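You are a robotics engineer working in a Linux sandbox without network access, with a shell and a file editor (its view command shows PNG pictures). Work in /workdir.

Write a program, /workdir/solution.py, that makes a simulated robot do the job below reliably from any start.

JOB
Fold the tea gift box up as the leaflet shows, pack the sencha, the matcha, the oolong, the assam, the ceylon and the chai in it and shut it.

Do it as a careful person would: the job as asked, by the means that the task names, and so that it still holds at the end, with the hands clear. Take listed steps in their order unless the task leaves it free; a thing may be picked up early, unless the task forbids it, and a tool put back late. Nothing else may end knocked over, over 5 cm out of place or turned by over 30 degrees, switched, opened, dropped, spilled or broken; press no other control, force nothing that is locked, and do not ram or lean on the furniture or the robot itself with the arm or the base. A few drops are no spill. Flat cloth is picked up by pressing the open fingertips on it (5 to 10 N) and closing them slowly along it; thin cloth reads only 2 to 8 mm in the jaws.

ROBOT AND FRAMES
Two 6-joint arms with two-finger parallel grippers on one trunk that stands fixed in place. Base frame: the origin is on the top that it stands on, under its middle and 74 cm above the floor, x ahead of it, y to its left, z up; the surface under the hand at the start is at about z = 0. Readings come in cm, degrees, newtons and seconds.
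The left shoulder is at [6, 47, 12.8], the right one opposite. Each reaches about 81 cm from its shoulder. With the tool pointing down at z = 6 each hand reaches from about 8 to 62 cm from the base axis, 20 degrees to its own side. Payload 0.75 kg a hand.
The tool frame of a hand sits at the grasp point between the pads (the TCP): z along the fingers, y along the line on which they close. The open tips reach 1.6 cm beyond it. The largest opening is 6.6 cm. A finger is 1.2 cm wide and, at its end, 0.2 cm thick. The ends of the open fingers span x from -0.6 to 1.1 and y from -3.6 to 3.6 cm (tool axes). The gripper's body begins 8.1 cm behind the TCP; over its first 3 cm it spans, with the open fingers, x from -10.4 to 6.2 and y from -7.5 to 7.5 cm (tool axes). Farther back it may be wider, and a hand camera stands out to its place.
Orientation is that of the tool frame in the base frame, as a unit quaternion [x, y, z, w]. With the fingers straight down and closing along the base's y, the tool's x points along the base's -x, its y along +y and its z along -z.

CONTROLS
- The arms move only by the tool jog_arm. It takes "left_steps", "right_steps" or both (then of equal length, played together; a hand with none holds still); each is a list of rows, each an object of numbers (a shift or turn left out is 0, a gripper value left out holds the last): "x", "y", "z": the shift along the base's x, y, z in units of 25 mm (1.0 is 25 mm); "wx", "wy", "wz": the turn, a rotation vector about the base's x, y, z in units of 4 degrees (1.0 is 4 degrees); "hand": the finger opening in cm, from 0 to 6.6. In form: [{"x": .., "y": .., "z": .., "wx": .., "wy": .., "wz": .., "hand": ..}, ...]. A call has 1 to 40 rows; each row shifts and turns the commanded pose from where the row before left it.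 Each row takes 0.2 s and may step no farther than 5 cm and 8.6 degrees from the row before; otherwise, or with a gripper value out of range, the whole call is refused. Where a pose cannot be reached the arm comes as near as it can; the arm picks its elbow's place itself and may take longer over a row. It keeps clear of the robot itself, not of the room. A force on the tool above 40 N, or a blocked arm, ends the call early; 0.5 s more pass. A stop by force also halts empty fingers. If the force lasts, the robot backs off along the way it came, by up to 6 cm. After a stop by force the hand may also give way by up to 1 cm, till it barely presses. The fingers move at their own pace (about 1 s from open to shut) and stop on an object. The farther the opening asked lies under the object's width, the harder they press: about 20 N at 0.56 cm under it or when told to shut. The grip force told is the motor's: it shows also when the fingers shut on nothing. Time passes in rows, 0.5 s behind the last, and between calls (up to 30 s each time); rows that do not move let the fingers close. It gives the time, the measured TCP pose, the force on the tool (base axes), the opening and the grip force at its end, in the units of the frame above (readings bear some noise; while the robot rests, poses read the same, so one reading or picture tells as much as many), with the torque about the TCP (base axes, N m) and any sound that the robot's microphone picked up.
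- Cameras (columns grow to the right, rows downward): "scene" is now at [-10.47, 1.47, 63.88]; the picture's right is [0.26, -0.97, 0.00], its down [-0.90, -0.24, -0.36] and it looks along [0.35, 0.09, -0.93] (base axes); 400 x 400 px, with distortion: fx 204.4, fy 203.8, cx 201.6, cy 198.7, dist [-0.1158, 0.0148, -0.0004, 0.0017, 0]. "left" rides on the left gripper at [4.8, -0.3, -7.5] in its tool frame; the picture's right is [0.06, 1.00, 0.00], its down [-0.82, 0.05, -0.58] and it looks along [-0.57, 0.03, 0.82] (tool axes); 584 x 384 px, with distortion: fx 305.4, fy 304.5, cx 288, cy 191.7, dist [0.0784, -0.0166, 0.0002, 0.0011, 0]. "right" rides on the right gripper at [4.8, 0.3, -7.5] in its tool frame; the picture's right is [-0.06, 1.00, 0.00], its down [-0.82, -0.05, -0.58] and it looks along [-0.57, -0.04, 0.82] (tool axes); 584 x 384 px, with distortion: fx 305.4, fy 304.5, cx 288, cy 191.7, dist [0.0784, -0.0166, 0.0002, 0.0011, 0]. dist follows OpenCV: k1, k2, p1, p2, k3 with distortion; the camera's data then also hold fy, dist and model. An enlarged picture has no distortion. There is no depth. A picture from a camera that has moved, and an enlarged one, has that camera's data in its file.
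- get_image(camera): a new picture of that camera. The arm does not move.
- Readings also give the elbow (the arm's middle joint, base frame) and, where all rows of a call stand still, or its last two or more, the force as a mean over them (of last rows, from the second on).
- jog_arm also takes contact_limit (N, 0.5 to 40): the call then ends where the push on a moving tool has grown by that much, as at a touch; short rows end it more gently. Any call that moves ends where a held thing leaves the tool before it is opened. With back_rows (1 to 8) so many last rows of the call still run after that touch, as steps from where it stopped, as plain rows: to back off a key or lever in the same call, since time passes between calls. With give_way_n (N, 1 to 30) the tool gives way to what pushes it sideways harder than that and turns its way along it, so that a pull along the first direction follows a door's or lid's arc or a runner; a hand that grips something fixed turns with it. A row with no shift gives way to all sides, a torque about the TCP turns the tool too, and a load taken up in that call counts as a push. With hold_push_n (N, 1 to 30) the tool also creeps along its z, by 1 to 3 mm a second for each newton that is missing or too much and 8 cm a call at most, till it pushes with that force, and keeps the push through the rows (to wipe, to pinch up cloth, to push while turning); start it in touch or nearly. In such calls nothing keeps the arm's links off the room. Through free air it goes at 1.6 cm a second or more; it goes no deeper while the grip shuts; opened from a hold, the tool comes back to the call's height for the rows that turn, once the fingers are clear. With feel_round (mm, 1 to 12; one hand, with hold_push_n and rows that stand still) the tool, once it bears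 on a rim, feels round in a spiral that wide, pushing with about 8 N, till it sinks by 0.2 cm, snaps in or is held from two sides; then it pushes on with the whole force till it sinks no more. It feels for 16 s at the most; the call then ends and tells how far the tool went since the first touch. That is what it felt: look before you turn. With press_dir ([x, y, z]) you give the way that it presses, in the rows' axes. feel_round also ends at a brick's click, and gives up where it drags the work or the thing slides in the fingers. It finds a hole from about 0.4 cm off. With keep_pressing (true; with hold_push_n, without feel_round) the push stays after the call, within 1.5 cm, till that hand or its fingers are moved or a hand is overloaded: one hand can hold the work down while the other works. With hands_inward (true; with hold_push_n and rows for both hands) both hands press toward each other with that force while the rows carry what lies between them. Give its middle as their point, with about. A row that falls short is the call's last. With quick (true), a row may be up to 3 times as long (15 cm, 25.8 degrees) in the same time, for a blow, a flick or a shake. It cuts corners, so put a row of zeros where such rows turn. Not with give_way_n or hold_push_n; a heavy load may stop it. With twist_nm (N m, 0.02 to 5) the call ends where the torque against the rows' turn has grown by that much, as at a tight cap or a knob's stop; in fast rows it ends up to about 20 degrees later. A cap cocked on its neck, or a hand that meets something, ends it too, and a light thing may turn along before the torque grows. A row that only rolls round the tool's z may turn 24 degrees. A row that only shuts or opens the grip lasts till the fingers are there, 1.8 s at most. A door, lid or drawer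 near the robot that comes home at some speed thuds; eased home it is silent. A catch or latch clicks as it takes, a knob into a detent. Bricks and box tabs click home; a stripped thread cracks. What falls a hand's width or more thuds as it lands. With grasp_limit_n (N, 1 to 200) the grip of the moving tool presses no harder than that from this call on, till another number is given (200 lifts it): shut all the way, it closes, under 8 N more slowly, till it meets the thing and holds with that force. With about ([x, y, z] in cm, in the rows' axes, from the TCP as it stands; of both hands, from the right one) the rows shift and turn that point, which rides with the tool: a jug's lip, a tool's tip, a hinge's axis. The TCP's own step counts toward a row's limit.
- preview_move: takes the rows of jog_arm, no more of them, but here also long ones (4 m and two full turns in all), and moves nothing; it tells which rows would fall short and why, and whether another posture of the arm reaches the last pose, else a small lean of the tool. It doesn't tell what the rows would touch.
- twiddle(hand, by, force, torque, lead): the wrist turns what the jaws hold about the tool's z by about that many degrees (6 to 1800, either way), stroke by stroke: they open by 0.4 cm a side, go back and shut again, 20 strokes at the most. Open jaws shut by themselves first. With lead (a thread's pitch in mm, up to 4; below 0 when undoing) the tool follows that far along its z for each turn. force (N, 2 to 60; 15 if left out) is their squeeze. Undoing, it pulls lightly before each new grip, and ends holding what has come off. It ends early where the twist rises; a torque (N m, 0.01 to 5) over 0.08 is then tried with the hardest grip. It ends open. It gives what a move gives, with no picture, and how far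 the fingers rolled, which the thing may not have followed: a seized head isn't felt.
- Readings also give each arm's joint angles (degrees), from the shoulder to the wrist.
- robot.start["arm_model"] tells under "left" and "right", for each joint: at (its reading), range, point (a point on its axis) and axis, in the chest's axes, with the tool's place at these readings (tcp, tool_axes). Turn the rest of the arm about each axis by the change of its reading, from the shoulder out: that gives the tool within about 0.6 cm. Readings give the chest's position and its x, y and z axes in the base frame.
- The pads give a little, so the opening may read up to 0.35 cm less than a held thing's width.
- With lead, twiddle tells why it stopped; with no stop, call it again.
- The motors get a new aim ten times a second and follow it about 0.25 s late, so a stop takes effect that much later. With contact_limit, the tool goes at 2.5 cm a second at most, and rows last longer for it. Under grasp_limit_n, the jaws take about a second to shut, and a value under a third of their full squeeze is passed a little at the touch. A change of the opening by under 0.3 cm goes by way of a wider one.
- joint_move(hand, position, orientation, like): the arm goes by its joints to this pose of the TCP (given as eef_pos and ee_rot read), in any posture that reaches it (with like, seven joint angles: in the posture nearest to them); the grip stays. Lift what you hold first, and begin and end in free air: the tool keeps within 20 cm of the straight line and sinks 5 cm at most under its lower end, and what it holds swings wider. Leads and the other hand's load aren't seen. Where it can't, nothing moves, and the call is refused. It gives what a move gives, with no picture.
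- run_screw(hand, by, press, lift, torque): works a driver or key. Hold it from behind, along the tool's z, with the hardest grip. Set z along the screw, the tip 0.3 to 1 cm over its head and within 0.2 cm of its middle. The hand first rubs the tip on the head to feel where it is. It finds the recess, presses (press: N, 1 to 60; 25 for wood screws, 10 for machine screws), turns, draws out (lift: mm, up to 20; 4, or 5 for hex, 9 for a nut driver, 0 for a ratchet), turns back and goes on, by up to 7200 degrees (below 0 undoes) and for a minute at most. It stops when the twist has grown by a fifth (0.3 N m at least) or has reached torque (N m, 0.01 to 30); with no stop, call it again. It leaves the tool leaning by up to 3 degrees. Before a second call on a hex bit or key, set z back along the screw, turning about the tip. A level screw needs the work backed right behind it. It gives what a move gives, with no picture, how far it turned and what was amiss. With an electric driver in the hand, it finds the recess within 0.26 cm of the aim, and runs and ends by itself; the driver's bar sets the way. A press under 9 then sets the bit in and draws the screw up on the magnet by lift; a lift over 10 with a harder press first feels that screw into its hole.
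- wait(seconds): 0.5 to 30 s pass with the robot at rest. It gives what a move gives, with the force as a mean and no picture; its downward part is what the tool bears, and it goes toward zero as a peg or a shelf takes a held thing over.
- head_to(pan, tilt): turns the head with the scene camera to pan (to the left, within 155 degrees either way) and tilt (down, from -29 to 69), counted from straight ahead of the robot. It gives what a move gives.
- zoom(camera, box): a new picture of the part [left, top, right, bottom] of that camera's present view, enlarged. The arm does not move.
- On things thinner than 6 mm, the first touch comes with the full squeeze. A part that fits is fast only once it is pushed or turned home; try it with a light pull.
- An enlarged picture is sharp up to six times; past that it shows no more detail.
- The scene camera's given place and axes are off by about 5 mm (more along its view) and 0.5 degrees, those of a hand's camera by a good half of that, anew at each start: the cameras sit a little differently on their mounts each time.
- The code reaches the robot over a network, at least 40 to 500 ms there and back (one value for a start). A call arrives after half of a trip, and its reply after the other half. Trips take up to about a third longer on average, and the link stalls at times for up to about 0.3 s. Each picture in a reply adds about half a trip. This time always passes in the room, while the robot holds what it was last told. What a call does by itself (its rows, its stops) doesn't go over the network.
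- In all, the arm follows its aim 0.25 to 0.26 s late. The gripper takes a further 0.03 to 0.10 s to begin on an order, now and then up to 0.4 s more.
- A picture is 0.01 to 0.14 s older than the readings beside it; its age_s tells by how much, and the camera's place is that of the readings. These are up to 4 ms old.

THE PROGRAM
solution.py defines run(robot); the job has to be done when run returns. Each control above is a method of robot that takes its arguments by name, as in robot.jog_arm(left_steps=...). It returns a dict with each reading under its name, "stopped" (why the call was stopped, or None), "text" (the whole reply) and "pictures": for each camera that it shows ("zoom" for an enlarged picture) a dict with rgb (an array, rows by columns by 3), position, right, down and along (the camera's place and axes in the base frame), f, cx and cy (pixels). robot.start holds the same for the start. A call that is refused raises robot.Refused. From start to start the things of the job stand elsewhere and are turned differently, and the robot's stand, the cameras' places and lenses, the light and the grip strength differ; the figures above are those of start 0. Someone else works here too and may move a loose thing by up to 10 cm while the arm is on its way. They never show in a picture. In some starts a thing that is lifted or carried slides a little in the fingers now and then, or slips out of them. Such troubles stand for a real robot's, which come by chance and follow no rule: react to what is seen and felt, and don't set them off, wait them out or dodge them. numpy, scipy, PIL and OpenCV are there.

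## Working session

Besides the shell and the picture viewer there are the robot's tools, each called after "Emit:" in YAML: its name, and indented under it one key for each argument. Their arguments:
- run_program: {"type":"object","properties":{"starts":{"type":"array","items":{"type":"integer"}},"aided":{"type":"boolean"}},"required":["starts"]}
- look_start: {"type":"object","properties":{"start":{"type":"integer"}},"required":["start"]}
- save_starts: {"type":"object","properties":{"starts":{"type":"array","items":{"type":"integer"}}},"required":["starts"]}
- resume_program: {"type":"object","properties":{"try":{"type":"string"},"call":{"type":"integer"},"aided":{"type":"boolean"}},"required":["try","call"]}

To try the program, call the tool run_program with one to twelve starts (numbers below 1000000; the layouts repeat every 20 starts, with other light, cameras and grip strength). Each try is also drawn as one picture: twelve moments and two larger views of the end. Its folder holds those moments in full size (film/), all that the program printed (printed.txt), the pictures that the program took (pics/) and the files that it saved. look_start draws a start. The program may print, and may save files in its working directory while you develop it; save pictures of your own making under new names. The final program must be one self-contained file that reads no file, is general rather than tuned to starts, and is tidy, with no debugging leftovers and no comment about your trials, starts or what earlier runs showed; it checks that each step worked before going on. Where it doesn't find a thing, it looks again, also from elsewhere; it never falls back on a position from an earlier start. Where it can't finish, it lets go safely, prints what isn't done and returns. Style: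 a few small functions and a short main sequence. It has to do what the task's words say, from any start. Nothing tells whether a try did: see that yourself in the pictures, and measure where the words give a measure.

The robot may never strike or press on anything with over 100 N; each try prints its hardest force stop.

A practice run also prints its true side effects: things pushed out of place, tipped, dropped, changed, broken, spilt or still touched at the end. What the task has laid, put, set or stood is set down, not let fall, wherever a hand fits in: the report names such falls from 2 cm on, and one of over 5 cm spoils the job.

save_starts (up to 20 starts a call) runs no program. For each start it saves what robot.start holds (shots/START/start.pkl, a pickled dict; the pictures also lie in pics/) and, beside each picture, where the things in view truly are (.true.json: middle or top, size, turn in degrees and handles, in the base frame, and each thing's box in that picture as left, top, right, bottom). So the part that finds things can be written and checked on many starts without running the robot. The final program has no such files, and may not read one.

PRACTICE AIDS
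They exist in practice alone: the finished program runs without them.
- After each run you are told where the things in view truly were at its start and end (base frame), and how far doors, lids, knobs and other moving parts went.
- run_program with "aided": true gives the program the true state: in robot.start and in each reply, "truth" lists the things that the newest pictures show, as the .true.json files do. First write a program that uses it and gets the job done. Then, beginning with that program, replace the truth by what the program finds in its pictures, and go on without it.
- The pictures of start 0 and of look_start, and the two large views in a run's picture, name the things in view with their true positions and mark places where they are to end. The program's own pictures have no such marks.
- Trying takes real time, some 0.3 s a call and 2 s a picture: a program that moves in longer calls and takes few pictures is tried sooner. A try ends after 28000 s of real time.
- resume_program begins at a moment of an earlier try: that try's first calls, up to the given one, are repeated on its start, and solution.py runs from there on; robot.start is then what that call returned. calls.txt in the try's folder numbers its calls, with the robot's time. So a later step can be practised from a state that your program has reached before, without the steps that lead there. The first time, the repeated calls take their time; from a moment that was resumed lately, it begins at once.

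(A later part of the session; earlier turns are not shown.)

```bash
cd /workdir; cat job.py
```

```text
# ---------------------------------------------------------------- handling the card

OTHER = {"left": "right", "right": "left"}
FORK = 3.2  # the jaws' opening when one finger goes under the card
ANY = (-90, 180)


def arc(start, end, gap=10):
    return np.linspace(start, end, int(np.ceil(abs(end - start) / gap)) + 1)


def aside(st, hand):
    """The way of a hand to its waiting place, where it hides nothing."""
    return st.over(hand, st.finger(hand, np.array([24, 5 + 29 * SIDE[hand], 12]), 15, 30))


def park(st):
    st.move({hand: aside(st, hand) for hand in SIDE})


def let_go(st, hand, at=None, back=4.5, opening=2.6):
    at = st.arms[hand].goal if at is None else at
    return [Leg(at, width=opening)] * 3 + [Leg(pose(-back * at[:3, 2]) @ at, step=2)]


def back_off(st, first):
    """Takes the hands off the card, one after the other, wherever they are."""
    for hand in (first, OTHER[first]):
        with suppress(Failure):
            st.move({hand: let_go(st, hand, back=7.5, opening=np.clip(st.arms[hand].width + 2, FORK, OPEN))})
    park(st)
    for hand in SIDE:
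        st.renew_aim(hand)


def repeat(st, step, hand, wanted):
    """Does a step till a look finds these panels within their wanted angles."""
    for _ in range(3):
        try:
            step(st, hand)
        except Failure:
            back_off(st, hand)
        st.look(wanted, moved=0.7)
        if all(low <= st.box[panel] <= high for panel, (low, high) in wanted.items()):
            return
    raise Failure(f"the {next(iter(wanted))} panel won't fold")


def hold_down(st, hand, x, y, ways=None, force=20, tilt=25):
    """Pins the card to the table with the shut fingers, while the other hand goes its way."""
    arm = st.arms[hand]
    down = st.finger(hand, st.spot(hand, x, y, CARD), tilt, 35, -12)
    if arm.push.any() and np.linalg.norm(between(arm.goal, down)[:3]) < 1.5:
        return st.move(ways or {})
    way = st.over(hand, pose(1.2 * UP) @ down, width=0) + [Leg(down, step=0.6), Leg(down, -0.55 * force * UP)]
    st.move({hand: way, **(ways or {})})
    missing = force - arm.force[2]
    if missing > 4:
        st.move({hand: [Leg(down, arm.push - 0.6 * missing * UP)]})


def fork(st, hand, point, tilt=45, swing=32):
    """The pose of a leaning hand with its lower fingertip at the point."""
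    return st.finger(hand, point, tilt, swing, offset=np.copysign(FORK / 2, tilt))


def behind(at, frame, depth):
    """Sets the shut fingers against the back of a panel whose edge they pass by that depth."""
    hull = [(x + slope * d, y * (0.2 + 0.42 * d), TIP[2] - d)
            for x, slope in ((-0.1, -0.32), (0.88, 0.17)) for y in (1, -1) for d in (0, depth)]
    return pose(-carry(np.linalg.inv(frame) @ at, hull)[:, 2].max() * frame[:3, 2]) @ at


def grip_pose(st, hand, panel, spot, inward, twist=45, **angles):
    """The pose of a hand whose fingers point `inward` over a panel's edge and end at the spot (both in the flat blank).

    Of its two ways round, it is the one nearer to that twist."""
    frame = st.frame(panel, **angles)
    jaws = turn(UP, st.box["yaw"] - SIDE[hand] * twist)[:, 1]
    return hand_pose(carry(frame, (*spot, CARD / 2)), frame[:3, :3] @ (*inward, 0), frame[:3, 2] * np.sign(frame[:3, 2] @ jaws))


def pinch(st, hand, grip, ways=None, opening=3.6):
    way = st.over(hand, pose(-4 * grip[:3, 2]) @ grip, width=opening) + [Leg(grip, step=1.2)]
    st.move({hand: way, **(ways or {})}, free=True)
    st.move({hand: [Leg(grip, width=0)] * 3})


def pinch_side(st, hand, x=0):
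    """Takes hold of a standing side from above, while the other hand goes aside."""
    grip = grip_pose(st, hand, f"{hand} side", (x, SIDE[hand] * 10.5), (-0.1 * x, -SIDE[hand]))
    pinch(st, hand, grip, {OTHER[hand]: aside(st, OTHER[hand])})


def bending(st, hand, panel, stages):
    """The way of a hand that holds a panel and takes it through these stages, each a set of creases' angles."""
    held = np.linalg.inv(st.frame(panel)) @ st.arms[hand].goal
    return [Leg(st.frame(panel, **angles) @ held, step=1) for angles in stages]


def swung(st, hand, point, axis, angle):
    """The way of a hand that swings what it holds about a line, given in the box's axes."""
    line = carry(st.frame(), point), st.frame()[:3, :3] @ axis
    return [Leg(turn_about(*line, a) @ st.arms[hand].goal, step=1.5) for a in arc(0, angle, 6)]


def slip_under(st, hand, under, lift, width=FORK):
    """The other hand lifts the card along the way `lift`, and lowers it again once this finger is under it."""
    other = OTHER[hand]
    before = pose(-4 * under[:3, 2] * (1, 1, 0.4)) @ under
    st.move({other: lift, hand: st.over(hand, before, 7, width)})
    st.settle(hand, 0.25)
    st.move({hand: [Leg(under, step=0.8)]})
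    st.move({other: lift[::-1]})


def fold_over(st, hand, panel, spot, most, force=0, swing=32, tilts=(45, 25, 20), first=None):
    """The finger at this spot under a panel presses it over that far and holds it; it springs back by a good third.

    With `first` (an x and a swing) the finger starts elsewhere, and slides to the spot once the panel is up."""
    way, last = [], (spot[0], swing)
    for angle in arc(max(12, st.box[panel] - 5), most):
        x, swing = (np.interp(angle, (50, 85), ends) for ends in zip(first or last, last))
        frame = st.frame(panel, **{panel: angle})
        at = fork(st, hand, carry(frame, (x, SIDE[hand] * spot[1], -0.25)), np.interp(angle, (45, 100, 160), tilts), swing)
        way.append(Leg(at, step=0.7, width=FORK))
    st.move({hand: way + [Leg(at, force * frame[:3, 2])] * 14})
    if PEEKS: st.box_view(); trace(st, 'held', [hand])
    st.move({hand: [Leg(pose(-at[:3, 2] * (7, 7, 4.8)) @ at, step=1.2)]})


# ---------------------------------------------------------------- the sides and their ears


def get_ready(st):
    """Finds the blank, and learns from it how the cameras and the arms truly stand."""
    st.box.update(find_blank(st.overview))
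    st.move({hand: [Leg(st.finger(hand, st.spot(hand, -3, 18, 14), 10, 15))] for hand in SIDE}, free=True)
    loose, spread = {"x": 0.7, "y": 0.7, "yaw": 2.0}, np.diag([0.01, 0.01, 0.8, 0.01, 0.01, 0.01]) ** 2
    st.box, st.scene_shift, _, _ = fit_box(st.box_view(), st.box, loose, spread)
    st.flat = st.frame()
    for x, y, z, tilt, swing, twist in ((-6, 11, 10, 10, 15, 15), (-4, 11, 6, 15, 40, 75), (-3, 11, 5, 35, 30, 20)):
        st.move({hand: [Leg(st.finger(hand, st.spot(hand, x, y, z), tilt, swing, twist))] for hand in SIDE}, free=True)
        for hand in SIDE:
            st.calibrate(hand)


def pin_floor(st, hand, ways=None):
    hold_down(st, hand, 3.5, 2.6, ways, 27)


def beside_ear(st, hand):
    return fork(st, hand, st.spot(hand, 11.8, 13.8, 1.5), swing=45)


def lift_ear(st, hand):
    """Bends a back ear off the table by the friction of a fingertip that pushes on its edge."""
    s, side, ear = SIDE[hand], f"{hand} side", f"{hand} back ear"
    edge, out = np.array([10.5, s * 11.86, 0]), unit([1, s * 1.85, 0])

    def at(point):
        return st.finger(hand, point, 20, 28.4, offset=OPEN / 2)

    floor = st.frame()
    pin_floor(st, OTHER[hand], {hand: st.over(hand, at(carry(floor, edge + 0.5 * out + UP)), width=OPEN)})
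    st.calibrate(hand)
    st.move({hand: [Leg(at(carry(floor, edge + 0.45 * out - 0.1 * UP)), step=0.3)]})
    edge[2] = np.clip(st.arms[hand].tip(s * OPEN / 2)[2], -0.1, 0.3) + 0.05  # a tip pressed on the table would jam
    st.move({hand: [Leg(at(carry(floor, edge + 0.35 * out)), step=0.3),
                    Leg(at(carry(floor, edge - 0.1 * out)), -floor[:3, :3] @ out * 8, 0.3)]})
    touch = carry(np.linalg.inv(floor), st.arms[hand].tip(s * OPEN / 2))
    frames = [st.frame(ear, **{side: a, ear: b}) for a, b in ((0, 0), (6, 16), (7, 30), (7, 42))]
    force = 23 if st.box[ear] < 3 else 12
    st.move({hand: [Leg(at(carry(f, touch + 0.2 * UP) - 0.2 * UP), -force * f[:3, :3] @ out, 0.25) for f in frames]})
    st.move({hand: [Leg(pose(floor[:3, :3] @ out * 1.5) @ st.arms[hand].goal, step=0.5),
                    Leg(beside_ear(st, hand), width=FORK)]}, free=True)
    st.box[ear] = 15


def wedge_side(st, hand):
    """Slides a fingertip under a raised ear to the side's corner, and bends the side up from there."""
    if st.box[f"{hand} back ear"] < 6:
        repeat(st, lift_ear, hand, {f"{hand} back ear": (6, 60)})
    pin_floor(st, OTHER[hand], {hand: st.over(hand, beside_ear(st, hand), width=FORK)})
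    st.calibrate(hand)
    path = ((10.9, 12.9, 0.1), (9.4, 11.6, 0.05), (5.8, 11.5, 0.1))
    st.move({hand: [Leg(fork(st, hand, st.spot(hand, *point), swing=45), step=0.5) for point in path]})
    fold_over(st, hand, f"{hand} side", (1.5, 11.45), 95, first=(5.3, 45))
    st.box[f"{hand} side"] = 45


def straighten_ear(st, hand):
    ear, side = f"{hand} back ear", f"{hand} side"
    pin_floor(st, OTHER[hand])
    pinch(st, hand, grip_pose(st, hand, ear, (9.2, SIDE[hand] * 10.7), (0, -SIDE[hand]), 0))
    way = bending(st, hand, ear, [{side: a, ear: b} for a, b in ((70, 5), (86, 0), *[(86, -22)] * 4, (70, 0))])
    st.move({hand: way + let_go(st, hand, way[-1].pose)})
    st.box[ear] = 0


def fold_side(st, hand):
    """Gets a finger under a side that is off the table, and presses it over on the floor."""
    side = f"{hand} side"
    pin_floor(st, OTHER[hand])
    st.look([side])
    _, y, z = carry(np.linalg.inv(st.frame()) @ st.frame(side), (0, SIDE[hand] * 12.5, 0))
    y, z = abs(y), max(z - 1.1, 0.55)
    outside = fork(st, hand, st.spot(hand, 1, y + 1.8, z))
    st.move({hand: st.over(hand, pose(2 * UP) @ outside, 5, FORK) + [Leg(outside, step=1.5)]}, free=True)
    st.settle(hand, 0.2)
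    st.move({hand: [Leg(fork(st, hand, st.spot(hand, 1, y - 0.4, z)), step=0.7)]})
    fold_over(st, hand, side, (1, 11.55), 151, 6)
    st.move({hand: aside(st, hand)})
    st.box.update({side: 82, f"{hand} front ear": -7, f"{hand} back ear": -7})


def shift_box(st, hand, back):
    """Slides the box, by the side that the hand holds, clear of the trunk and that far back from the leaflet."""
    def drawn_back(frame):
        flap = carry(np.linalg.inv(st.flat) @ frame, [(27, 6, 0), (27, -6, 0)])[:, 0].max()
        return pose((27 - back - flap, 0, 0)) @ frame

    y, yaw = 16.2, -15
    held = np.linalg.inv(st.frame()) @ st.arms[hand].goal
    frames = [drawn_back(st.frame(y=st.box["y"] + t * (y - st.box["y"]), yaw=st.box["yaw"] + t * (yaw - st.box["yaw"])))
              for t in (0, 0.5, 1)]
    st.move({hand: [Leg(frame @ held, step=1.2) for frame in frames]})
    st.box.update(x=frames[-1][0, 3], y=y, yaw=yaw)


def seesaw(st, hand):
    """Pins a flat side to the table while the other hand swings the floor up, so that it stands up a little after."""
    other = OTHER[hand]
    pinch_side(st, other)
    shift_box(st, other, 1.7)
    st.look(moved=0.7)
    hold_down(st, hand, 0, 9.8, tilt=37)
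    way = swung(st, other, (0, SIDE[hand] * 8.15, CARD / 2), (SIDE[other], 0, 0), 46)
    st.move({other: way + way[-1:] * 6})
    st.move({hand: [Leg(pose(UP * 1.2) @ st.arms[hand].goal), Leg(fork(st, hand, st.spot(hand, 4.5, 15, 3.5)), width=FORK)]})
    st.move({other: way[::-1]})
    st.box[f"{hand} side"] = 19
    st.look([f"{hand} side"], moved=0.7)
    shift_box(st, other, 1.4)
    st.move({other: let_go(st, other)})


def fold_front_ear(st, hand):
    """Pinches a front ear from above and twists it in, well past the square."""
    ear, side = f"{hand} front ear", f"{hand} side"
    hold_down(st, OTHER[hand], 14, 4)
    st.look([side, ear])
    st.move({hand: st.over(hand, st.finger(hand, st.spot(hand, -8, 8.3, 7.5), 10, 90, 179))}, free=True)
    st.box[side] = min(st.box[side] + 8, 88)
    pinch(st, hand, grip_pose(st, hand, ear, (-9.2, SIDE[hand] * 10.7), (-0.17, -SIDE[hand]), 180 - st.box[ear]))
    way = bending(st, hand, ear, [{side: 88, ear: a} for a in (*arc(st.box[ear], 150, 14), *[150] * 8, *arc(150, 92, 14))])
    st.move({hand: way + let_go(st, hand, way[-1].pose)})
    st.move({hand: aside(st, hand)})
    st.box.update({side: 80, ear: 83})


def sweep_back_ear(st, hand):
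    """Pushes a back ear round till it lies against its side; it springs back to the square."""
    ear = f"{hand} back ear"
    frames = [st.frame(ear, **{ear: angle}) for angle in arc(-50, 176, 12)]
    way = [Leg(behind(st.finger(hand, carry(f, (9.4, SIDE[hand] * 10.6, 0)), 12, 30), f, 1.8), step=0.9) for f in frames]
    hold_down(st, OTHER[hand], 0, 3, {hand: st.over(hand, pose(3 * UP) @ way[0].pose, width=0)})
    st.settle(hand, 0.2)
    st.move({hand: way + way[-1:] * 8 + way[:-5:-1] + [Leg(pose(4.5 * UP) @ way[-4].pose, step=1.5)]})
    park(st)
    st.box[ear] = 94


# ---------------------------------------------------------------- the front wall


def raise_front(st, hand):
    """Raises the front wall, and creases the rim above it by a twist of the pinched inner wall."""
    other = OTHER[hand]
    pinch_side(st, other)
    lift = [Leg(pose(st.frame()[:3, :3] @ (0, SIDE[hand] * z ** 2 / 30, z)) @ st.arms[other].goal, step=1.2)
            for z in (0, 1.2, 2.4, 3.6)]
    slip_under(st, hand, fork(st, hand, st.spot(hand, -15.2, 1.5, 0.4), -45, 90), lift)
    st.move({other: let_go(st, other)})
    hold_down(st, other, 8.5, 4)
    way = []
    for angle in arc(10, 90):
        point = carry(st.frame("front", front=angle), (np.interp(angle, (60, 90), (-14.8, -13)), SIDE[hand] * 0.8, -0.1))
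        way.append(Leg(fork(st, hand, point, np.interp(angle, (45, 90), (-45, -8)), 90), step=0.8))
    st.move({hand: way})
    grips = [pose(slack * UP) @ grip_pose(st, hand, "rim", (-11.25, SIDE[hand] * 0.8), (1, 0), 90, front=a, rim=b)
             for a, b, slack in ((88, 0, 0), (92, 28, 0.1), (75, 40, 0.3), (55, 56, 0.3), (30, 82, 0.3), (45, 50, 0.3))]
    st.move({hand: [Leg(pose(st.frame()[:3, 0] * 1.2) @ grips[0], step=0.8), Leg(grips[0], step=0.4, width=0)] + [Leg(grips[0])] * 3})
    way = [Leg(grip, step=0.6) for grip in grips]
    st.move({hand: way[:-1] + way[-2:-1] * 8 + way[-1:] + let_go(st, hand, grips[-1], 7.5)})
    st.move({hand: aside(st, hand)})
    st.box.update(front=43, rim=37)


def across_wall(st, hand, x, z, tilt, lean=20, offset=0.0):
    """The pose of a hand whose jaws lie across the front wall; it leans along the wall toward its own side."""
    tip = st.spot(hand, x, 4.4, z)
    return turn_about(tip, st.frame()[:3, 0], -SIDE[hand] * lean) @ st.finger(hand, tip, tilt, 90, offset=offset)


def astride(st, hand, front, roll, height=None):
    """The hand with one fingertip on the inner wall as it rolls over, the other at that height on the front wall."""
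    frame = np.linalg.inv(st.frame()) @ st.frame("inner", front=front, rim=min(roll, 96), inner=max(roll - 96, 0))
    inner = carry(frame, (-15.35, 0, -0.1))
    outer = inner - (3.4, 0, 2.8) if height is None else np.array([-6.8, 0, height])
    (x, _, z), (dx, _, dz) = outer, inner - outer
    width = np.hypot(dx, dz)
    at = across_wall(st, hand, x, z, -np.degrees(np.arctan2(dz, dx)), np.interp(roll, (80, 150), (0, 20)), -width / 2)
< truncated lines 316-336 >
...st.move({hand: way + way[-1:] * 2})  # rocking lifts the tabs over the floor
        if arm.width < 1.15:
            return lock_front(st, hand)
        st.move({hand: [Leg(arm.goal, width=2.8)] * 2 + [astride(st, hand, 90, 150, 2.0)]})
    raise Failure("the inner wall doesn't come down")


def lock_front(st, hand):
    """The other hand presses on the rim while this one loosens and renews its grip, till the tabs click home."""
    shut, other = st.arms[hand].goal, OTHER[hand]
    st.box.update({name: 90 for name in NAMES if name in ("front", "rim", "inner") or name.endswith(("side", "front ear"))})
    st.move({other: let_go(st, other)})
    st.move({other: aside(st, other)})
    for force in (16, 20, 24):
        if st.clicks < 2:
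            st.look(moved=0.5)
            press = st.finger(other, st.spot(hand, -6.2, -4.5, 4.7), 35, 38)
            st.move({other: st.over(other, pose(1.8 * UP) @ press, 8, 0)}, free=True)
            st.settle(other)
            st.move({other: [Leg(press, -force * UP, 0.5)]})
            st.move({hand: [Leg(shut, width=1.3)] * 4 + [Leg(shut, width=0)] * 4})
            st.move({other: [Leg(pose(4 * UP) @ press)]})
            st.move({other: aside(st, other)})
    if not st.clicks:
        raise Failure("the tabs don't click home")
    st.move({hand: let_go(st, hand)})
    st.move({hand: aside(st, hand)})


# ---------------------------------------------------------------- the back wall and the lid


def pushing_lid(st, hand, y, stages):
    """The way of a hand that pushes the lid from behind, that far from its middle; a stage gives its two creases' angles."""
    way = []
    for back, lid in stages:
        frame = st.frame("lid", back=back, lid=lid)
        spot = carry(frame, (np.interp(lid, (0, 45), (17.5, 19.5)), SIDE[hand] * y, 0))
        at = st.finger(hand, spot, np.interp(back + lid, (70, 160), (50, 25)), 22)
        way.append(Leg(behind(at, frame, 2.4), frame[:3, 2] * np.interp(back, (20, 90), (0, 2)), 1.2))
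    return way


def raise_back(st, hand):
    """Tips the box to get under the lid, and raises the back wall by it; then slides the box to where both hands reach."""
    other = OTHER[hand]
    grip = grip_pose(st, other, f"{other} front ear", (-9.6, SIDE[other] * 10.8), (-0.36, -SIDE[other]), 90)
    pinch(st, other, grip, {hand: aside(st, hand)})
    way = pushing_lid(st, hand, 9.6, [(back, 0) for back in arc(18, 98)])
    slip_under(st, hand, way[0].pose, swung(st, other, (-6.8, 0, 0), (0, -1, 0), 15), 0)
    st.move({hand: way + way[-1:] * 8 + way[:0:-1] + [Leg(pose(st.frame()[:3, 1] * 5 * SIDE[hand]) @ way[1].pose)]})
    place = {"x": 13.4, "y": 10, "yaw": -5}
    way = bending(st, other, "floor", [place])
    st.move({other: way + let_go(st, other, way[-1].pose)})
    park(st)
    st.box.update(place, back=37)


def fold_flap(st, hand):
    """Twists the flap up while laying the lid down, and presses it over. Left short of the square, it wedges the lid shut."""
    hold_down(st, OTHER[hand], 1, 2.6)
    pinch(st, hand, grip_pose(st, hand, "flap", (25.3, SIDE[hand] * 4), (-1, -SIDE[hand] * 0.4), 90))
    stages = [{"back": t * st.box["back"], "lid": 0, "flap": 100 * (1 - t)} for t in np.linspace(1, 0, 8)]
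    st.move({hand: bending(st, hand, "flap", stages)})
    st.box.update(stages[-1])
    hold_down(st, OTHER[hand], 12.6, 6.2, tilt=35)
    fold_over(st, hand, "flap", (26, 4), 160, 0, 90, (5, 5, 20))
    park(st)
    st.box.update(back=14, flap=77)


def fold_wing(st, hand):
    """A finger goes under the wing; the other hand pins the lid, and the wing is pressed over on it."""
    wing = f"{hand} wing"
    outside, under = (fork(st, hand, st.spot(hand, 16.8, y, 0.5)) for y in (12.8, 10.4))
    st.move({hand: st.over(hand, outside, width=FORK)}, free=True)
    st.settle(hand, 0.2)
    st.move({hand: [Leg(under, step=0.8)]})
    hold_down(st, OTHER[hand], 15, 3)
    st.box["back"] = 0
    fold_over(st, hand, wing, (16.8, 10.35), 174, 5)
    park(st)
    st.box.update({"back": 14, wing: 89})


def on_lid(st, hand, lid, x, y, toward, width=None, push=(0, 0, 0)):
    """A hand that leans to its own side, with one fingertip on the lid and the other at or toward a point (x, z) of the box."""
    s, floor = SIDE[hand], st.frame()[:3, :3]
    tip = carry(st.frame("lid", back=90, lid=lid), (x, s * y, -0.15))
    span = st.spot(hand, toward[0], y, toward[1]) - tip
    width, sense = width or np.linalg.norm(span), np.sign(span @ floor[:, 0])
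    jaws = sense * unit(span)
    at = hand_pose(tip, np.cross(floor[:, 1], jaws) - 0.4 * s * floor[:, 1], s * jaws, -sense * s * width / 2)
    return Leg(at, floor @ push, 0.7, width)


def over_flap(st, hand, lid, flap, width=None):
    """A hand astride the lid's front edge, with its outer fingertip on the flap."""
    frame = np.linalg.inv(st.frame()) @ st.frame("flap", back=90, lid=lid, flap=flap)
    return on_lid(st, hand, lid, 20.7, 3.5, carry(frame, (25.8, 0, 0))[::2], width)


def bring_lid_over(st, hand):
    """Pushes the lid over till its wings are in, while the other hand pins the front wall; ends behind the back wall."""
    other = OTHER[hand]
    back, lid = max(st.box["back"] - 8, 17), np.clip(st.box["lid"] - 8, 0, 45)
    stages = [(b, lid) for b in arc(back + 9, 90)] + [(90, angle) for angle in arc(lid, 56)]
    beside, under = (pushing_lid(st, hand, y, [(back, lid)])[0] for y in (10, 6.8))
    pin = st.finger(other, st.spot(other, -5.8, 3.5, 5.13), 42, -80, 10)
    st.move({other: st.over(other, pose(1.2 * UP) @ pin, width=0), hand: st.over(hand, beside.pose, width=0)}, free=True)
    st.settle(hand, 0.25)
    st.settle(other)
    st.move({other: [Leg(pin, step=0.6), Leg(pin, -12 * UP)]})
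    st.move({hand: [under] + pushing_lid(st, hand, 6, stages)})
    way = [on_lid(st, hand, 56, 15.9, 1.5, (8.1, 5.4), width) for width in np.linspace(0.1, 5.9, 9)]
    st.move({hand: way + [on_lid(st, hand, 58, 15.9, 1.5, (6.6, 3.2), 5.9)]})
    if PEEKS: st.box_view(); trace(st, 'astride')
    if np.linalg.norm(st.arms[hand].tip() - carry(st.arms[hand].goal, TIP)) > 1.4:
        raise Failure("the lid catches on a wall")
    st.move({other: [Leg(pose(-6.5 * pin[:3, 2]) @ pin, step=1.5)]})


def shut_lid(st, hand):
    """While one hand backs the box, the other squeezes the flap under the lid, leads it in and presses the lid home."""
    other, flap = OTHER[hand], st.box["flap"]
    bring_lid_over(st, hand)
    above = over_flap(st, other, 48, flap - 5, 6)
    st.move({other: st.over(other, above.pose, 13.7, 6)}, free=True)
    st.settle(other, 0.2)
    st.move({other: [over_flap(st, other, lid, flap - 5, 6) for lid in (56, 65)]})
    if PEEKS: st.box_view(); trace(st, 'before flap')
    wide, narrow = (over_flap(st, other, 65, angle).width for angle in (flap - 15, 130))
    st.move({other: [over_flap(st, other, 65, np.interp(width, (narrow, wide), (130, flap - 15)), width)
                     for width in np.linspace(5.6, narrow, 8)]}, free=True)
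    st.settle(other, 0.25)
    if PEEKS: st.box_view(); trace(st, 'squeezed')
    st.move({other: [over_flap(st, other, 73, 130, narrow), on_lid(st, other, 78, 20.7, 3.5, (-5.0, 5.3), narrow)]}, free=True)
    st.settle(other, 0.25)
    if PEEKS: st.box_view(); trace(st, 'lowered')
    st.move({other: [on_lid(st, other, lid, 20.7, 3.5, (-8, z), width)
                     for lid, z, width in ((82, 4.3, narrow), (83, 5.2, 3.5), (84, 5.5, 4.3), (85, 5.5, 5.2))]})
    if PEEKS: st.box_view(); trace(st, 'released')
    home = on_lid(st, other, 90, 20.7, 3.5, (-8, 4.7), 5.2, (0, 0, -3))
    st.move({other: [home._replace(step=0.3)] * 14})
    if PEEKS: st.box_view(); trace(st, 'pressed')
    st.move({hand: [Leg(pose(4 * UP + st.frame()[:3, 0]) @ st.arms[hand].goal, step=1)]})
    st.move({other: [Leg(pose(4 * UP) @ home.pose, step=0.7)]})
    park(st)
    st.box.update(back=90, lid=90, flap=90)


# ---------------------------------------------------------------- packing

PLACES = [(x, y) for y in (4.5, 0, -4.5) for x in (-2.15, 2.45)]
WALLS = [(x, y, 0) for x in np.linspace(-6, 6.3, 13) for y in (8.15, -8.15)] + [
    (x, y, 0) for x in (-6, 6.3) for y in np.linspace(-8, 8, 17)]


def survey(st):
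    """Looks where the box and the tins are."""
    park(st)
    st.look(["back"])
    middle, reach = np.array([15, 8, 0]), 32
    view = st.scene_view(middle + reach * np.array([[-0.6, -1, 0], [-0.6, 1, 0], [0.6, -1, 0], [0.6, 1, 0]]))
    return name_tins(find_discs(view, middle, reach)[:14])


def is_packed(st, foot):
    return np.linalg.norm(carry(np.linalg.inv(st.frame()), foot)[:2] - PLACES, axis=1).min() < 1.1


def room(st, points, others):
    """How far each point is from the nearest of the other tins."""
    return np.min([np.full(len(points), 9.0)] + [np.linalg.norm(points[:, :2] - foot[:2], axis=1) - TIN_WIDTH / 2 for foot in others], 0)


def free_place(st, hand, others):
    """Where the next tin is to stand: the free place nearest to the hand's side, a little off it if neighbours crowd it."""
    places = carry(st.frame(), [(x, SIDE[hand] * y, CARD) for x, y in PLACES])
    place = places[np.argmax(np.minimum(room(st, places, others), 1))]
    shifts = np.array([(x, y, 0) for x in np.linspace(-0.6, 0.6, 7) for y in np.linspace(-0.6, 0.6, 7)])
    merit = np.minimum(room(st, place + shifts, others), 2.6) - 0.3 * np.linalg.norm(shifts, axis=1)
    return place + shifts[merit.argmax()]


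def over_tin(st, hand, foot, twist=45):
    """The pose of the upright hand at a tin that stands on that point."""
    return st.finger(hand, foot + 0.65 * UP, 0, 0, twist)


def roomy_grip(st, hand, foot, others):
    """The twist and the opening that keep the fingers best clear of the tin's neighbours and of the walls."""
    def merit(choice):
        twist, opening = choice
        fingers = carry(over_tin(st, hand, foot, twist), [(x, s * (opening / 2 + 0.6), 0) for x in (-0.5, 1.1) for s in (1, -1)])
        to_walls = np.linalg.norm(fingers[:, None, :2] - carry(st.frame(), WALLS)[:, :2], axis=2).min() - 0.9
        return min(room(st, fingers, others).min(), to_walls, (opening - TIN_WIDTH) / 2) - abs(twist - 45) / 1000

    def in_reach(twist):
        grip = over_tin(st, hand, foot, twist)
        return st.can_reach(hand, [pose(shift) @ grip for shift in ((0, 0, 6), (0.5, 0.5, 3), (-0.5, 0.5, 0), (0, -0.6, 0))])

    choices = [max(((twist, opening) for opening in (4.6, 5.1, 5.6)), key=merit) for twist in range(-30, 121, 15)]
    for twist, opening in sorted(choices, key=merit, reverse=True):
        if in_reach(twist):
            return twist, opening
    raise Failure("the tin is out of reach")


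def off_trunk(at):
    """A pose moved ahead to where the hand can turn freely."""
    return pose((max(0, 11 - at[0, 3]), 0, 0)) @ at


def pick_tin(st, hand, foot, others):
    """Takes hold of the tin that the hand's camera finds near that point."""
    arm = st.arms[hand]
    twist, opening = roomy_grip(st, hand, foot, others)
    grip = over_tin(st, hand, foot, twist)
    way = st.over(hand, off_trunk(pose(7 * UP) @ grip), 8, opening) + [Leg(pose(z * UP) @ grip) for z in (7, 3)]
    st.move({hand: way}, free=True)
    near = [seen for roundness, seen, _ in find_discs(st.hand_view(hand), foot, 5, foot[2] + TIN_HEIGHT)
            if roundness > 0.35 and np.linalg.norm(seen - foot) < 1.8]
    if not near:
        raise Failure("the tin is gone")
    grip = over_tin(st, hand, near[0], twist)
    st.move({hand: [Leg(grip, step=1.2)]}, free=True)
    st.move({hand: [Leg(grip, width=0)] * 3})
    if not 3.2 < arm.width < 4.1:
        raise Failure("the tin isn't in the jaws")


def set_tin_down(st, hand, place):
    """Carries the tin over the wall and lowers it; where it meets a neighbour, it tries a little beside."""
    arm = st.arms[hand]
    lifted = pose((6.3 - arm.tip()[2] + 0.65) * UP) @ arm.goal
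    st.move({hand: [Leg(lifted, step=2), Leg(off_trunk(lifted))]}, free=True, laden=True)
    st.move({hand: st.over(hand, pose(6 * UP) @ over_tin(st, hand, place), 0)}, free=True, laden=True)
    for shift in ((0, 0, 0), (0, 0.5, 0), (0, -0.5, 0), (0.5, 0, 0), (-0.5, 0, 0)):
        down = over_tin(st, hand, place + shift)
        st.move({hand: [Leg(pose(2.7 * UP) @ down, step=1.2)]}, free=True, laden=True)
        st.settle(hand, 0.2)
        st.move({hand: [Leg(pose(0.6 * UP) @ down, step=1), Leg(down, -3 * UP, 0.3)]}, laden=True)
        if arm.tool[2, 3] - down[2, 3] < 1.15:
            return
        st.move({hand: [Leg(pose(2.7 * UP) @ arm.goal, step=1.2)]}, laden=True)
    raise Failure("the tin finds no room")


def pack_tin(st, name, tins):
    """Packs a tin, and takes it up again till it is set down well. Gives where the tins are after that."""
    for _ in range(5):
        set_down = False
        if name in tins:
            hand = "left" if tins[name][1] > 3 else "right"
            arm, others = st.arms[hand], [foot for other, foot in tins.items() if other != name]
            try:
                pick_tin(st, hand, tins[name], others)
                set_tin_down(st, hand, free_place(st, hand, others))
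                st.move({hand: let_go(st, hand, back=6, opening=TIN_WIDTH + 0.6)})
                set_down = True
            except Failure:
                back_off(st, hand)
        tins = survey(st)
        if set_down and name in tins and is_packed(st, tins[name]):
            return tins
    raise Failure(f"the {name} can't be packed")


# ---------------------------------------------------------------- the job


def fold_sides(st):
    ears = {hand: {f"{hand} front ear": ANY, f"{hand} back ear": ANY} for hand in SIDE}
    repeat(st, wedge_side, "left", {"left side": (20, 100), "left back ear": ANY})
    repeat(st, straighten_ear, "left", {"left back ear": (-25, 10), "left side": ANY})
    repeat(st, fold_side, "left", {"left side": (72, 110), **ears["left"]})
    repeat(st, seesaw, "right", {"right side": (12, 100)})
    repeat(st, fold_side, "right", {"right side": (72, 110), **ears["right"]})


def fold_front(st):
    for hand in ("right", "left"):
        repeat(st, fold_front_ear, hand, {f"{hand} front ear": (70, 110), f"{hand} side": ANY})
    repeat(st, raise_front, "left", {"front": (25, 95), "rim": ANY})
    repeat(st, roll_front, "left", {"front": (80, 100), "rim": ANY, "inner": ANY})


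def fold_back(st):
    for hand in ("right", "left"):
        repeat(st, sweep_back_ear, hand, {f"{hand} back ear": (85, 115)})
    repeat(st, raise_back, "right", {"back": (18, 90), "lid": ANY})
    repeat(st, fold_flap, "left", {"flap": (69, 88), "back": ANY})
    for hand in ("right", "left"):
        repeat(st, fold_wing, hand, {f"{hand} wing": (85, 110), "back": ANY})


def pack_tins(st):
    tins = survey(st)
    for name in LID_TINTS:
        tins = pack_tin(st, name, tins)


def shut_box(st):
    repeat(st, shut_lid, "right", {"lid": (85, 100), "back": (83, 100), "flap": ANY})
```

```bash
cd /workdir; sed -n 305,345p job.py; cat ev.py fake.py summ.py sec.py vw.py ov.py
```

```text
    return turn_about(tip, st.frame()[:3, 0], -SIDE[hand] * lean) @ st.finger(hand, tip, tilt, 90, offset=offset)


def astride(st, hand, front, roll, height=None):
    """The hand with one fingertip on the inner wall as it rolls over, the other at that height on the front wall."""
    frame = np.linalg.inv(st.frame()) @ st.frame("inner", front=front, rim=min(roll, 96), inner=max(roll - 96, 0))
    inner = carry(frame, (-15.35, 0, -0.1))
    outer = inner - (3.4, 0, 2.8) if height is None else np.array([-6.8, 0, height])
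    (x, _, z), (dx, _, dz) = outer, inner - outer
    width = np.hypot(dx, dz)
    at = across_wall(st, hand, x, z, -np.degrees(np.arctan2(dz, dx)), np.interp(roll, (80, 150), (0, 20)), -width / 2)
    return Leg(at, -UP * 4 * np.sin(np.radians(roll)), 0.5, width - 0.4 * roll / 180 * (height is not None))


def roll_front(st, hand):
    """One finger rolls the inner wall over the ears while the other backs the front wall; then the jaws close on both."""
    arm, other = st.arms[hand], OTHER[hand]
    st.clicks = 0
    pinch_side(st, other, 3.5)
    st.move({other: bending(st, other, f"{other} side", [{f"{other} side": 90}])})
    st.box[f"{other} side"] = 90
    st.look(["front", "rim"])
    front, roll = st.box["front"], st.box["rim"] + st.box["inner"]
    start = astride(st, hand, front - 10, roll - 15)
    stages = [(front, roll), (65, max(roll, 48)), (85, max(roll, 55))]
    stages += [(90, *stage) for stage in ((75, 4.0), (90, 3.7), (105, 3.3), (120, 2.8), (135, 2.3), (150, 1.9)) if stage[0] > roll]
    st.move({hand: st.over(hand, start.pose, 9, start.width) + [astride(st, hand, *stage) for stage in stages]})
    for rock in (7, 12, 16):
        z = carry(np.linalg.inv(st.frame()), arm.tip())[2] + 0.1
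        way = [Leg(across_wall(st, hand, x, z, tilt), step=0.3, width=0)
               for x, tilt in ((-5.8, 10), (-6.1, 2), (-6.3, -rock), (-6.3, -rock), (-6.3, 0))]
        st.move({hand: way + way[-1:] * 2})  # rocking lifts the tabs over the floor
        if arm.width < 1.15:
            return lock_front(st, hand)
        st.move({hand: [Leg(arm.goal, width=2.8)] * 2 + [astride(st, hand, 90, 150, 2.0)]})
    raise Failure("the inner wall doesn't come down")


def lock_front(st, hand):
    """The other hand presses on the rim while this one loosens and renews its grip, till the tabs click home."""
    shut, other = st.arms[hand].goal, OTHER[hand]
"""ev.py PATTERN [regex on step] : evaluates fit_folds on stored looks"""
import sys,time,os,re,pickle; sys.path[:0]=['/workdir','/tmp']
os.system('cd /workdir; cat base.py vis.py see.py find.py > /tmp/S.py')
import S,numpy as np,cv2
from vw import *
from multiprocessing import Pool
cv2.setNumThreads(1)
SH={'left side':'LS','right side':'RS','left front ear':'LFE','right front ear':'RFE','left back ear':'LBE','right back ear':'RBE','left wing':'LW','right wing':'RW'}
def one(i):
    v=V[i]; t=time.time(); w=mkview(S,v); asked=[] if 'inner' in v['asked'] else v['asked']; box=dict(v['box'])
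    if box['inner']>60: box.update(front=90,rim=90,inner=90)
    alts=[{}]+([dict(back=84,lid=48,flap=55),dict(back=45,lid=48,flap=55),dict(back=15,lid=0,flap=75)] if 'shut' in v['step'] else [])
    m,q,f=max((S.fit_folds(w,S.place_box(w,{**box,**a},4),asked) for a in alts),key=lambda r:r[0]); return f,q,time.time()-t
def kind(v): return ','.join(SH.get(k,k) for k in v['asked'])+' '+v['step'].split()[0].replace('set_tin_down','tin').replace('back_off','BO')
def load(pat,rx='.',every=1):
    V=[v for v in views(pat) if 'asked' in v and re.search(rx,kind(v))]
    return V[::every]
def report(V,R,lim=8):
    G={}
    for v,(f,q,t) in zip(V,R):
        e={k:f[k]-v['true'][k] for k in ['x','y','yaw']+v['asked'] if k in v['seen']}
        G.setdefault(kind(v),[]).append((e,q,v,f))
    for g,L in G.items():
        keys=[k for k in ['x','y','yaw']+L[0][2]['asked']]
        s=''
        for k in keys:
            a=np.array([e[k] for e,*_ in L if k in e])
            if len(a): s+=f" {SH.get(k,k)} {np.median(a):.2f}±{a.std():.2f}" if k in 'xy' else f" {SH.get(k,k)} {np.median(a):.1f}±{a.std():.1f}"
            if k in L[0][2]['asked'] and len(a)<len(L): s+=f" [{SH.get(k,k)} "+'/'.join(f'{x:.0f}' for x in np.percentile([f[k] for e,q,v,f in L if k not in e],[0,25,50,75,100]))+']'
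        print(f'{g:24s} n{len(L)} q{min(x[1] for x in L):.2f}-{max(x[1] for x in L):.2f}{s}')
    n=0
    for i,(v,(f,q,t)) in enumerate(zip(V,R)):
        e={k:f[k]-v['true'][k] for k in ['x','y','yaw']+v['asked'] if k in v['seen']}
        bad={k:d for k,d in e.items() if abs(d)>{'x':.4,'y':.4,'yaw':2}.get(k,lim)}
        if bad:
            n+=1
            if n<=MAXBAD: print('  BAD',i,v['run'],v['n'],kind(v),'q%.2f'%q,' '.join(f"{SH.get(k,k)}={f[k]:.1f}/{v['true'][k]:.1f}" for k in bad),'pitch %.0f'%f.get('pitch',0))
    print('bad',n,'of',len(V),'time',np.mean([r[2] for r in R]))
MAXBAD=int(os.environ.get("MB",40))
if __name__=='__main__':
    V=load(sys.argv[1],sys.argv[2] if len(sys.argv)>2 else '.',int(sys.argv[3]) if len(sys.argv)>3 else 1)
    for a in sys.argv[4:]: exec(a,S.__dict__)
    with Pool(2) as p: R=p.map(one,range(len(V)))
    pickle.dump(R,open('/tmp/R.pkl','wb')); report(V,R)
"""kinematic stand-in for the robot with clearance checks: fake.py START... (uses solution.py)"""
import pickle,numpy as np,sys,os,json,inspect
from scipy.spatial.transform import Rotation
from scipy.spatial import cKDTree
class Refused(Exception): pass
def blk(x,y,z,n=(3,3,3)): return np.stack(np.meshgrid(*[np.linspace(*r,k) for r,k in zip((x,y,z),n)]),-1).reshape(-1,3)
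def cloud(w):
    P=[]
    for s in (1,-1):
        for t in np.linspace(0,1,8):
            z=1.56-7.2*t; P.append(blk((-.1-2.3*t,.88+1.2*t),(w/2+.7*t,w/2+.2+3.05*t),(z,z),(2,2,1))*[1,s,1])
        P.append(blk((-1.5,2),(w/2+.7,w/2+4.2),(-6.5,-8.1),(2,2,2))*[1,s,1])
    P+=[blk((-2.5,3.2),(-5.2,5.2),(-8.1,-11),(3,6,2)),blk((-10.4,-3),(-2.2,2.2),(-8.1,-12.5),(4,3,3)),blk((3,6.2),(-2,2),(-7.5,-10),(2,3,2)),blk((-2.8,2.8),(-2.8,2.8),(-12,-21),(2,2,5))]
    return np.vstack(P)
class Fake:
    Refused=Refused
    def __init__(s,S,n=1):
        s.S=S; s.start=pickle.load(open(f'/workdir/shots/{n}/start.pkl','rb')); T=json.load(open(f'/workdir/shots/{n}/pics/000_scene.true.json'))['things']
        s.box=S.true_state(T); s.tins={t['name']:np.array(t['centre']) for t in T if t['name'] in('sencha','matcha','oolong','assam','ceylon','chai')}
        s.F0=np.linalg.inv(S.panel_frames(s.box)['floor'])
        s.r=dict(s.start); s.r['text']=''; s.r['heard']='click, click'; s.arms={h:S.Arm(h,s.start) for h in S.SIDE}; s.t=0; s.held=None; s.trail=[]; s.warn={}; s.all={}
    def note(s,k,v,lim):
        if v<lim: s.warn[k]=min(v,s.warn.get(k,1e9))
    def set(s,h,T):
        a=s.arms[h]; q=a.solve(T,a.joints); A=a.chain(q)[0]; e=s.S.between(A,T)
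        s.note(h+' UNREACHED',-np.abs(e).max(),-.1); s.note(h+' jump',-np.abs(q-a.joints).max(),-22)
        s.note(h+' q5',q[4],18); s.note(h+' limit',np.minimum(q-a.range[:,0],a.range[:,1]-q).min(),8)
        a.aim=T; a.joints=q; s.r[h+'_eef_pos']=list(A[:3,3]); s.r[h+'_ee_rot']=list(Rotation.from_matrix(A[:3,:3]).as_quat()); s.r[h+'_joint angles']=list(np.insert(q,2,0))
    def check(s,goals):
        C={}
        for h in s.arms:
            T=goals[h]; w=s.r[h+'_width']; L=cloud(w); C[h]=P=s.S.carry(T,L)
            s.note(h+' table',P[(L[:,2]<-1)&(P[:,0]>-3),2].min(initial=9),.6)
            for k,c in s.tins.items():
                if k==getattr(s,'held',None): continue
                if s.t>60 and c[1]>20: c=np.array([c[0],max(c[1],29.5-.25*c[0])])
                s.note(h+' '+k,np.maximum(np.linalg.norm(P[:,:2]-c[:2],axis=1)-1.9,P[:,2]-1.9).min(),.2)
            B=s.S.carry(s.F0,P); m=(np.abs(B[:,1])<21)&(B[:,2]<27); s.note(h+' leaflet',((26.5-B[m,0])*.81+B[m,2]*.59).min(initial=9),1.5)
            t=np.clip(P[:,2]/60,0,1); s.note(h+' pole',(np.hypot(P[:,0]+14*t,P[:,1])-np.where(P[:,2]<3,4.5,2.5)).min(),3.5)
        s.note('hands',cKDTree(C['left']).query(C['right'])[0].min(),2.)
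    def reply(s):
        s.r['time_s']=round(s.t,1)
        if s.warn:
            fr=[f for f in inspect.stack() if f.filename.endswith('solution.py') and f.function not in('move','call','<lambda>','settle')]
            key='<'.join(f'{f.function}:{f.lineno}' for f in fr[:2] if f.function not in('main','run','g'))
            print(' ',key,' '.join(f'{k} {v:.1f};' for k,v in s.warn.items())); s.warn={}
        return dict(s.r)
    def jog_arm(s,left_steps=None,right_steps=None,**k):
        n=len(left_steps or right_steps); assert n<=40
        for i in range(n):
            for h,rows in (('left',left_steps),('right',right_steps)):
                if not rows: continue
                row=rows[i]; assert len(rows)==n
                v=np.array([row.get(k,0) for k in ('x','y','z','wx','wy','wz')])*[2.5,2.5,2.5,4,4,4]
                assert np.linalg.norm(v[:3])<=5 and np.linalg.norm(v[3:])<=8.6
                a=s.arms[h]; s.set(h,s.S.nudge(v,a.aim[:3,3])@a.aim)
                if 'hand' in row:
                    s.r[h+'_width']=row['hand']; p=s.S.carry(a.aim,s.S.TIP)
                    if row['hand']>4 and getattr(s,'held',None): s.tins[s.held]=p*[1,1,0]; s.held=None
                    for k,c in s.survey(None).items():
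                        if row['hand']==0 and s.t>300 and np.linalg.norm(c-p)<1.2: s.held=k; s.r[h+'_width']=3.6
            s.check({h:a.aim for h,a in s.arms.items()})
        s.t+=.2*n+.8
        return s.reply()
    def joint_move(s,hand,position,orientation,**k):
        s.arms[hand].joints=s.arms[hand].solve(s.S.pose(position,Rotation.from_quat(orientation).as_matrix()),s.arms[hand].joints)
        s.set(hand,s.S.pose(position,Rotation.from_quat(orientation).as_matrix())); s.t+=2; return s.reply()
    def preview_move(s,**k): return {'text':'every row is in reach'}
    def zoom(s,**k): s.t+=1.2; return s.reply()|{'pictures':{'zoom':s.start['pictures']['scene']}}
    def get_image(s,**k): s.t+=1.2; return s.reply()
    def survey(s,st):
        return {k:np.array([c[0],max(c[1],29.5-.25*c[0]) if c[1]>20 else c[1],0]) for k,c in s.tins.items()}
    def __getattr__(s,n): return lambda **k: s.reply()
if __name__=='__main__':
    sys.path.insert(0,'/workdir'); import solution as S
    os.makedirs('/tmp/f',exist_ok=True); os.chdir('/tmp/f')
    S.fit_box=lambda view,state,loose,spread=None,pivot=None:(state,np.eye(4),(200,200),np.eye(6+len(loose))*1e-3)
    S.STIFFNESS=S.STIFFNESS*1e4; S.LAG=S.LAG*0; init=S.Arm.__init__
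    def init2(a,*x): init(a,*x); a.sag=a.sag*0
    S.Arm.__init__=init2; S.find_discs=lambda v,m,*a:[(1,np.array(m,float),np.zeros(2))]; S.STATE=None; S.FAKE=True
    for n in sys.argv[1:] or [1]:
        open('log.txt','w'); print('start',n); f=Fake(S,int(n)); S.find_blank=lambda v:{k:f.box[k] for k in('x','y','yaw')}; S.fake=f; S.run(f); print('time %.0f'%f.t, [l for l in open('log.txt') if 'FAIL' in l])
"""summ.py RUN [from-step]: per start, the steps with the truth after them"""
import sys,glob,re
for d in sorted(glob.glob(f'/workdir/runs/{int(sys.argv[1]):03d}_*')):
    print('##',d.split('/')[-1]); out=[]; state={}
    AB={'lift_ear':'lift','wedge_side':'wedge','straighten_ear':'str','fold_side':'side','fold_front_ear':'fear','sweep_back_ear':'bear','raise_front':'raise','roll_front':'roll','lock_front':'lock','raise_back':'back','fold_flap':'flap','fold_wing':'wing','shut_lid':'shut','pack_tin':'tin'}
    for l in open(d+'/log.txt'):
        l=l.rstrip()
        if l.startswith('=='):
            w=l.split()
            if w[1] in('pick_tin','set_tin_down'): continue
            out.append(' ['+AB.get(w[1],w[1])+(' '+w[2][:2] if w[1]=='pack_tin' else '')+w[-1]+']')
        elif l.startswith('!!'): out.append('!'+l.split(':')[1][:22])
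        elif 'STOP' in l and 'left the tool' not in l: out.append('STOP')
        elif ' look BAD' in l or 'survey BAD' in l: out.append('BAD'+l.split()[0])
        elif l.startswith(('FAILURE','DONE')): out.append(l)
    print(' '.join(out))
"""sec.py RUN STARTS step [nth] : prints the log section(s) of a step"""
import sys,glob,re
run,starts,step=int(sys.argv[1]),sys.argv[2].split(','),sys.argv[3]; nth=sys.argv[4].split(',') if len(sys.argv)>4 else None
for s in starts:
  for d in sorted(glob.glob(f'/workdir/runs/{run:03d}_start{s}')):
    print('##',d.split('/')[-1]); on=False; k=0
    for l in open(d+'/log.txt'):
        if l.startswith('=='):
            on=bool(re.search(step,l)); k+=on; on=on and (nth is None or str(k) in nth)
        if on and ' cal ' not in l: print(re.sub(r'\s+\| off\s+\| unseen\s*$','',re.sub(r' \d+s ',' ',l.rstrip()).replace(' | unseen',' |u')).rstrip(' |u')[:190])
"""helpers for saved views"""
import sys,pickle,glob,numpy as np,cv2,re
sys.path.insert(0,'/workdir')
def views(pat):
    out=[]
    for d in sorted(glob.glob(f'/workdir/runs/{pat}')):
        try: V=pickle.load(open(d+'/views.pkl','rb'))
        except FileNotFoundError: continue
        steps=[(int(l.split('#')[-1]),' '.join(l.split()[1:-1])) for l in open(d+'/log.txt') if l.startswith('==')]
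        for v in V:
            v['run']=d.split('/')[-1]; v['step']=([s for n,s in steps if n<v['n']] or ['ready'])[-1]; out.append(v)
    return out
def mkview(S,v):
    P=v['place']; return S.View(dict(rgb=v['rgb'],position=P[:3,3],right=P[:3,0],down=P[:3,1],along=P[:3,2],f=v['lens'][0,0],fy=v['lens'][1,1],cx=v['lens'][0,2],cy=v['lens'][1,2],dist=v['dist']))
def sheet(ims,cols,H,name='/tmp/m0.png',labels=None):
    ims=[cv2.resize(i,(H,H) if abs(i.shape[0]-i.shape[1])<60 else (int(H*i.shape[1]/i.shape[0]),H),interpolation=cv2.INTER_AREA).copy() for i in ims]
    for i,l in zip(ims,labels or []): cv2.putText(i,l,(3,12),0,.42,(255,255,0),1)
    rows=[np.hstack(ims[i:i+cols]) for i in range(0,len(ims),cols)]; W=max(r.shape[1] for r in rows)
    cv2.imwrite(name,np.vstack([np.pad(r,((0,0),(0,W-r.shape[1]),(0,0))) for r in rows])[:,:,::-1])
def bright(rgb): return (255*np.clip(rgb/np.percentile(rgb,99),0,1)**.8).astype(np.uint8)
"""ov.py PATTERN REGEX i j k : picture | fit | truth for the results in /tmp/R.pkl"""
import sys,pickle; sys.path[:0]=['/workdir','/tmp']
from ev import *
V=load(sys.argv[1],sys.argv[2]); R=pickle.load(open('/tmp/R.pkl','rb')); ims=[]; L=[]
for a in sys.argv[3:]:
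    a,*crop=a.split(':'); i=int(a); v=V[i]; w=mkview(S,v); f=R[i][0]
    t={**v['box'],**{k:v['true'][k] for k in v['seen']}}
    x0,y0,n=map(int,crop) if crop else (0,0,400)
    for im,l in ((bright(v['rgb']),f"{v['run']} {v['n']}"),(S.sketch(w,f),' '.join(f'{f[k]:.0f}' for k in v['asked'])+f" p{f['pitch']:.0f}"),(S.sketch(w,t),'true '+' '.join(f'{t[k]:.0f}' for k in v['asked']))):
        if im.ndim==2: im=np.dstack([np.clip(165*np.exp(im),0,255).astype(np.uint8)]*3)
        ims.append(cv2.resize(im[y0:y0+n,x0:x0+n],(400,400),interpolation=cv2.INTER_CUBIC)); L.append(l)
sheet(ims,3 if len(ims)<10 else 6,400 if len(ims)<10 else 300,labels=L)
```

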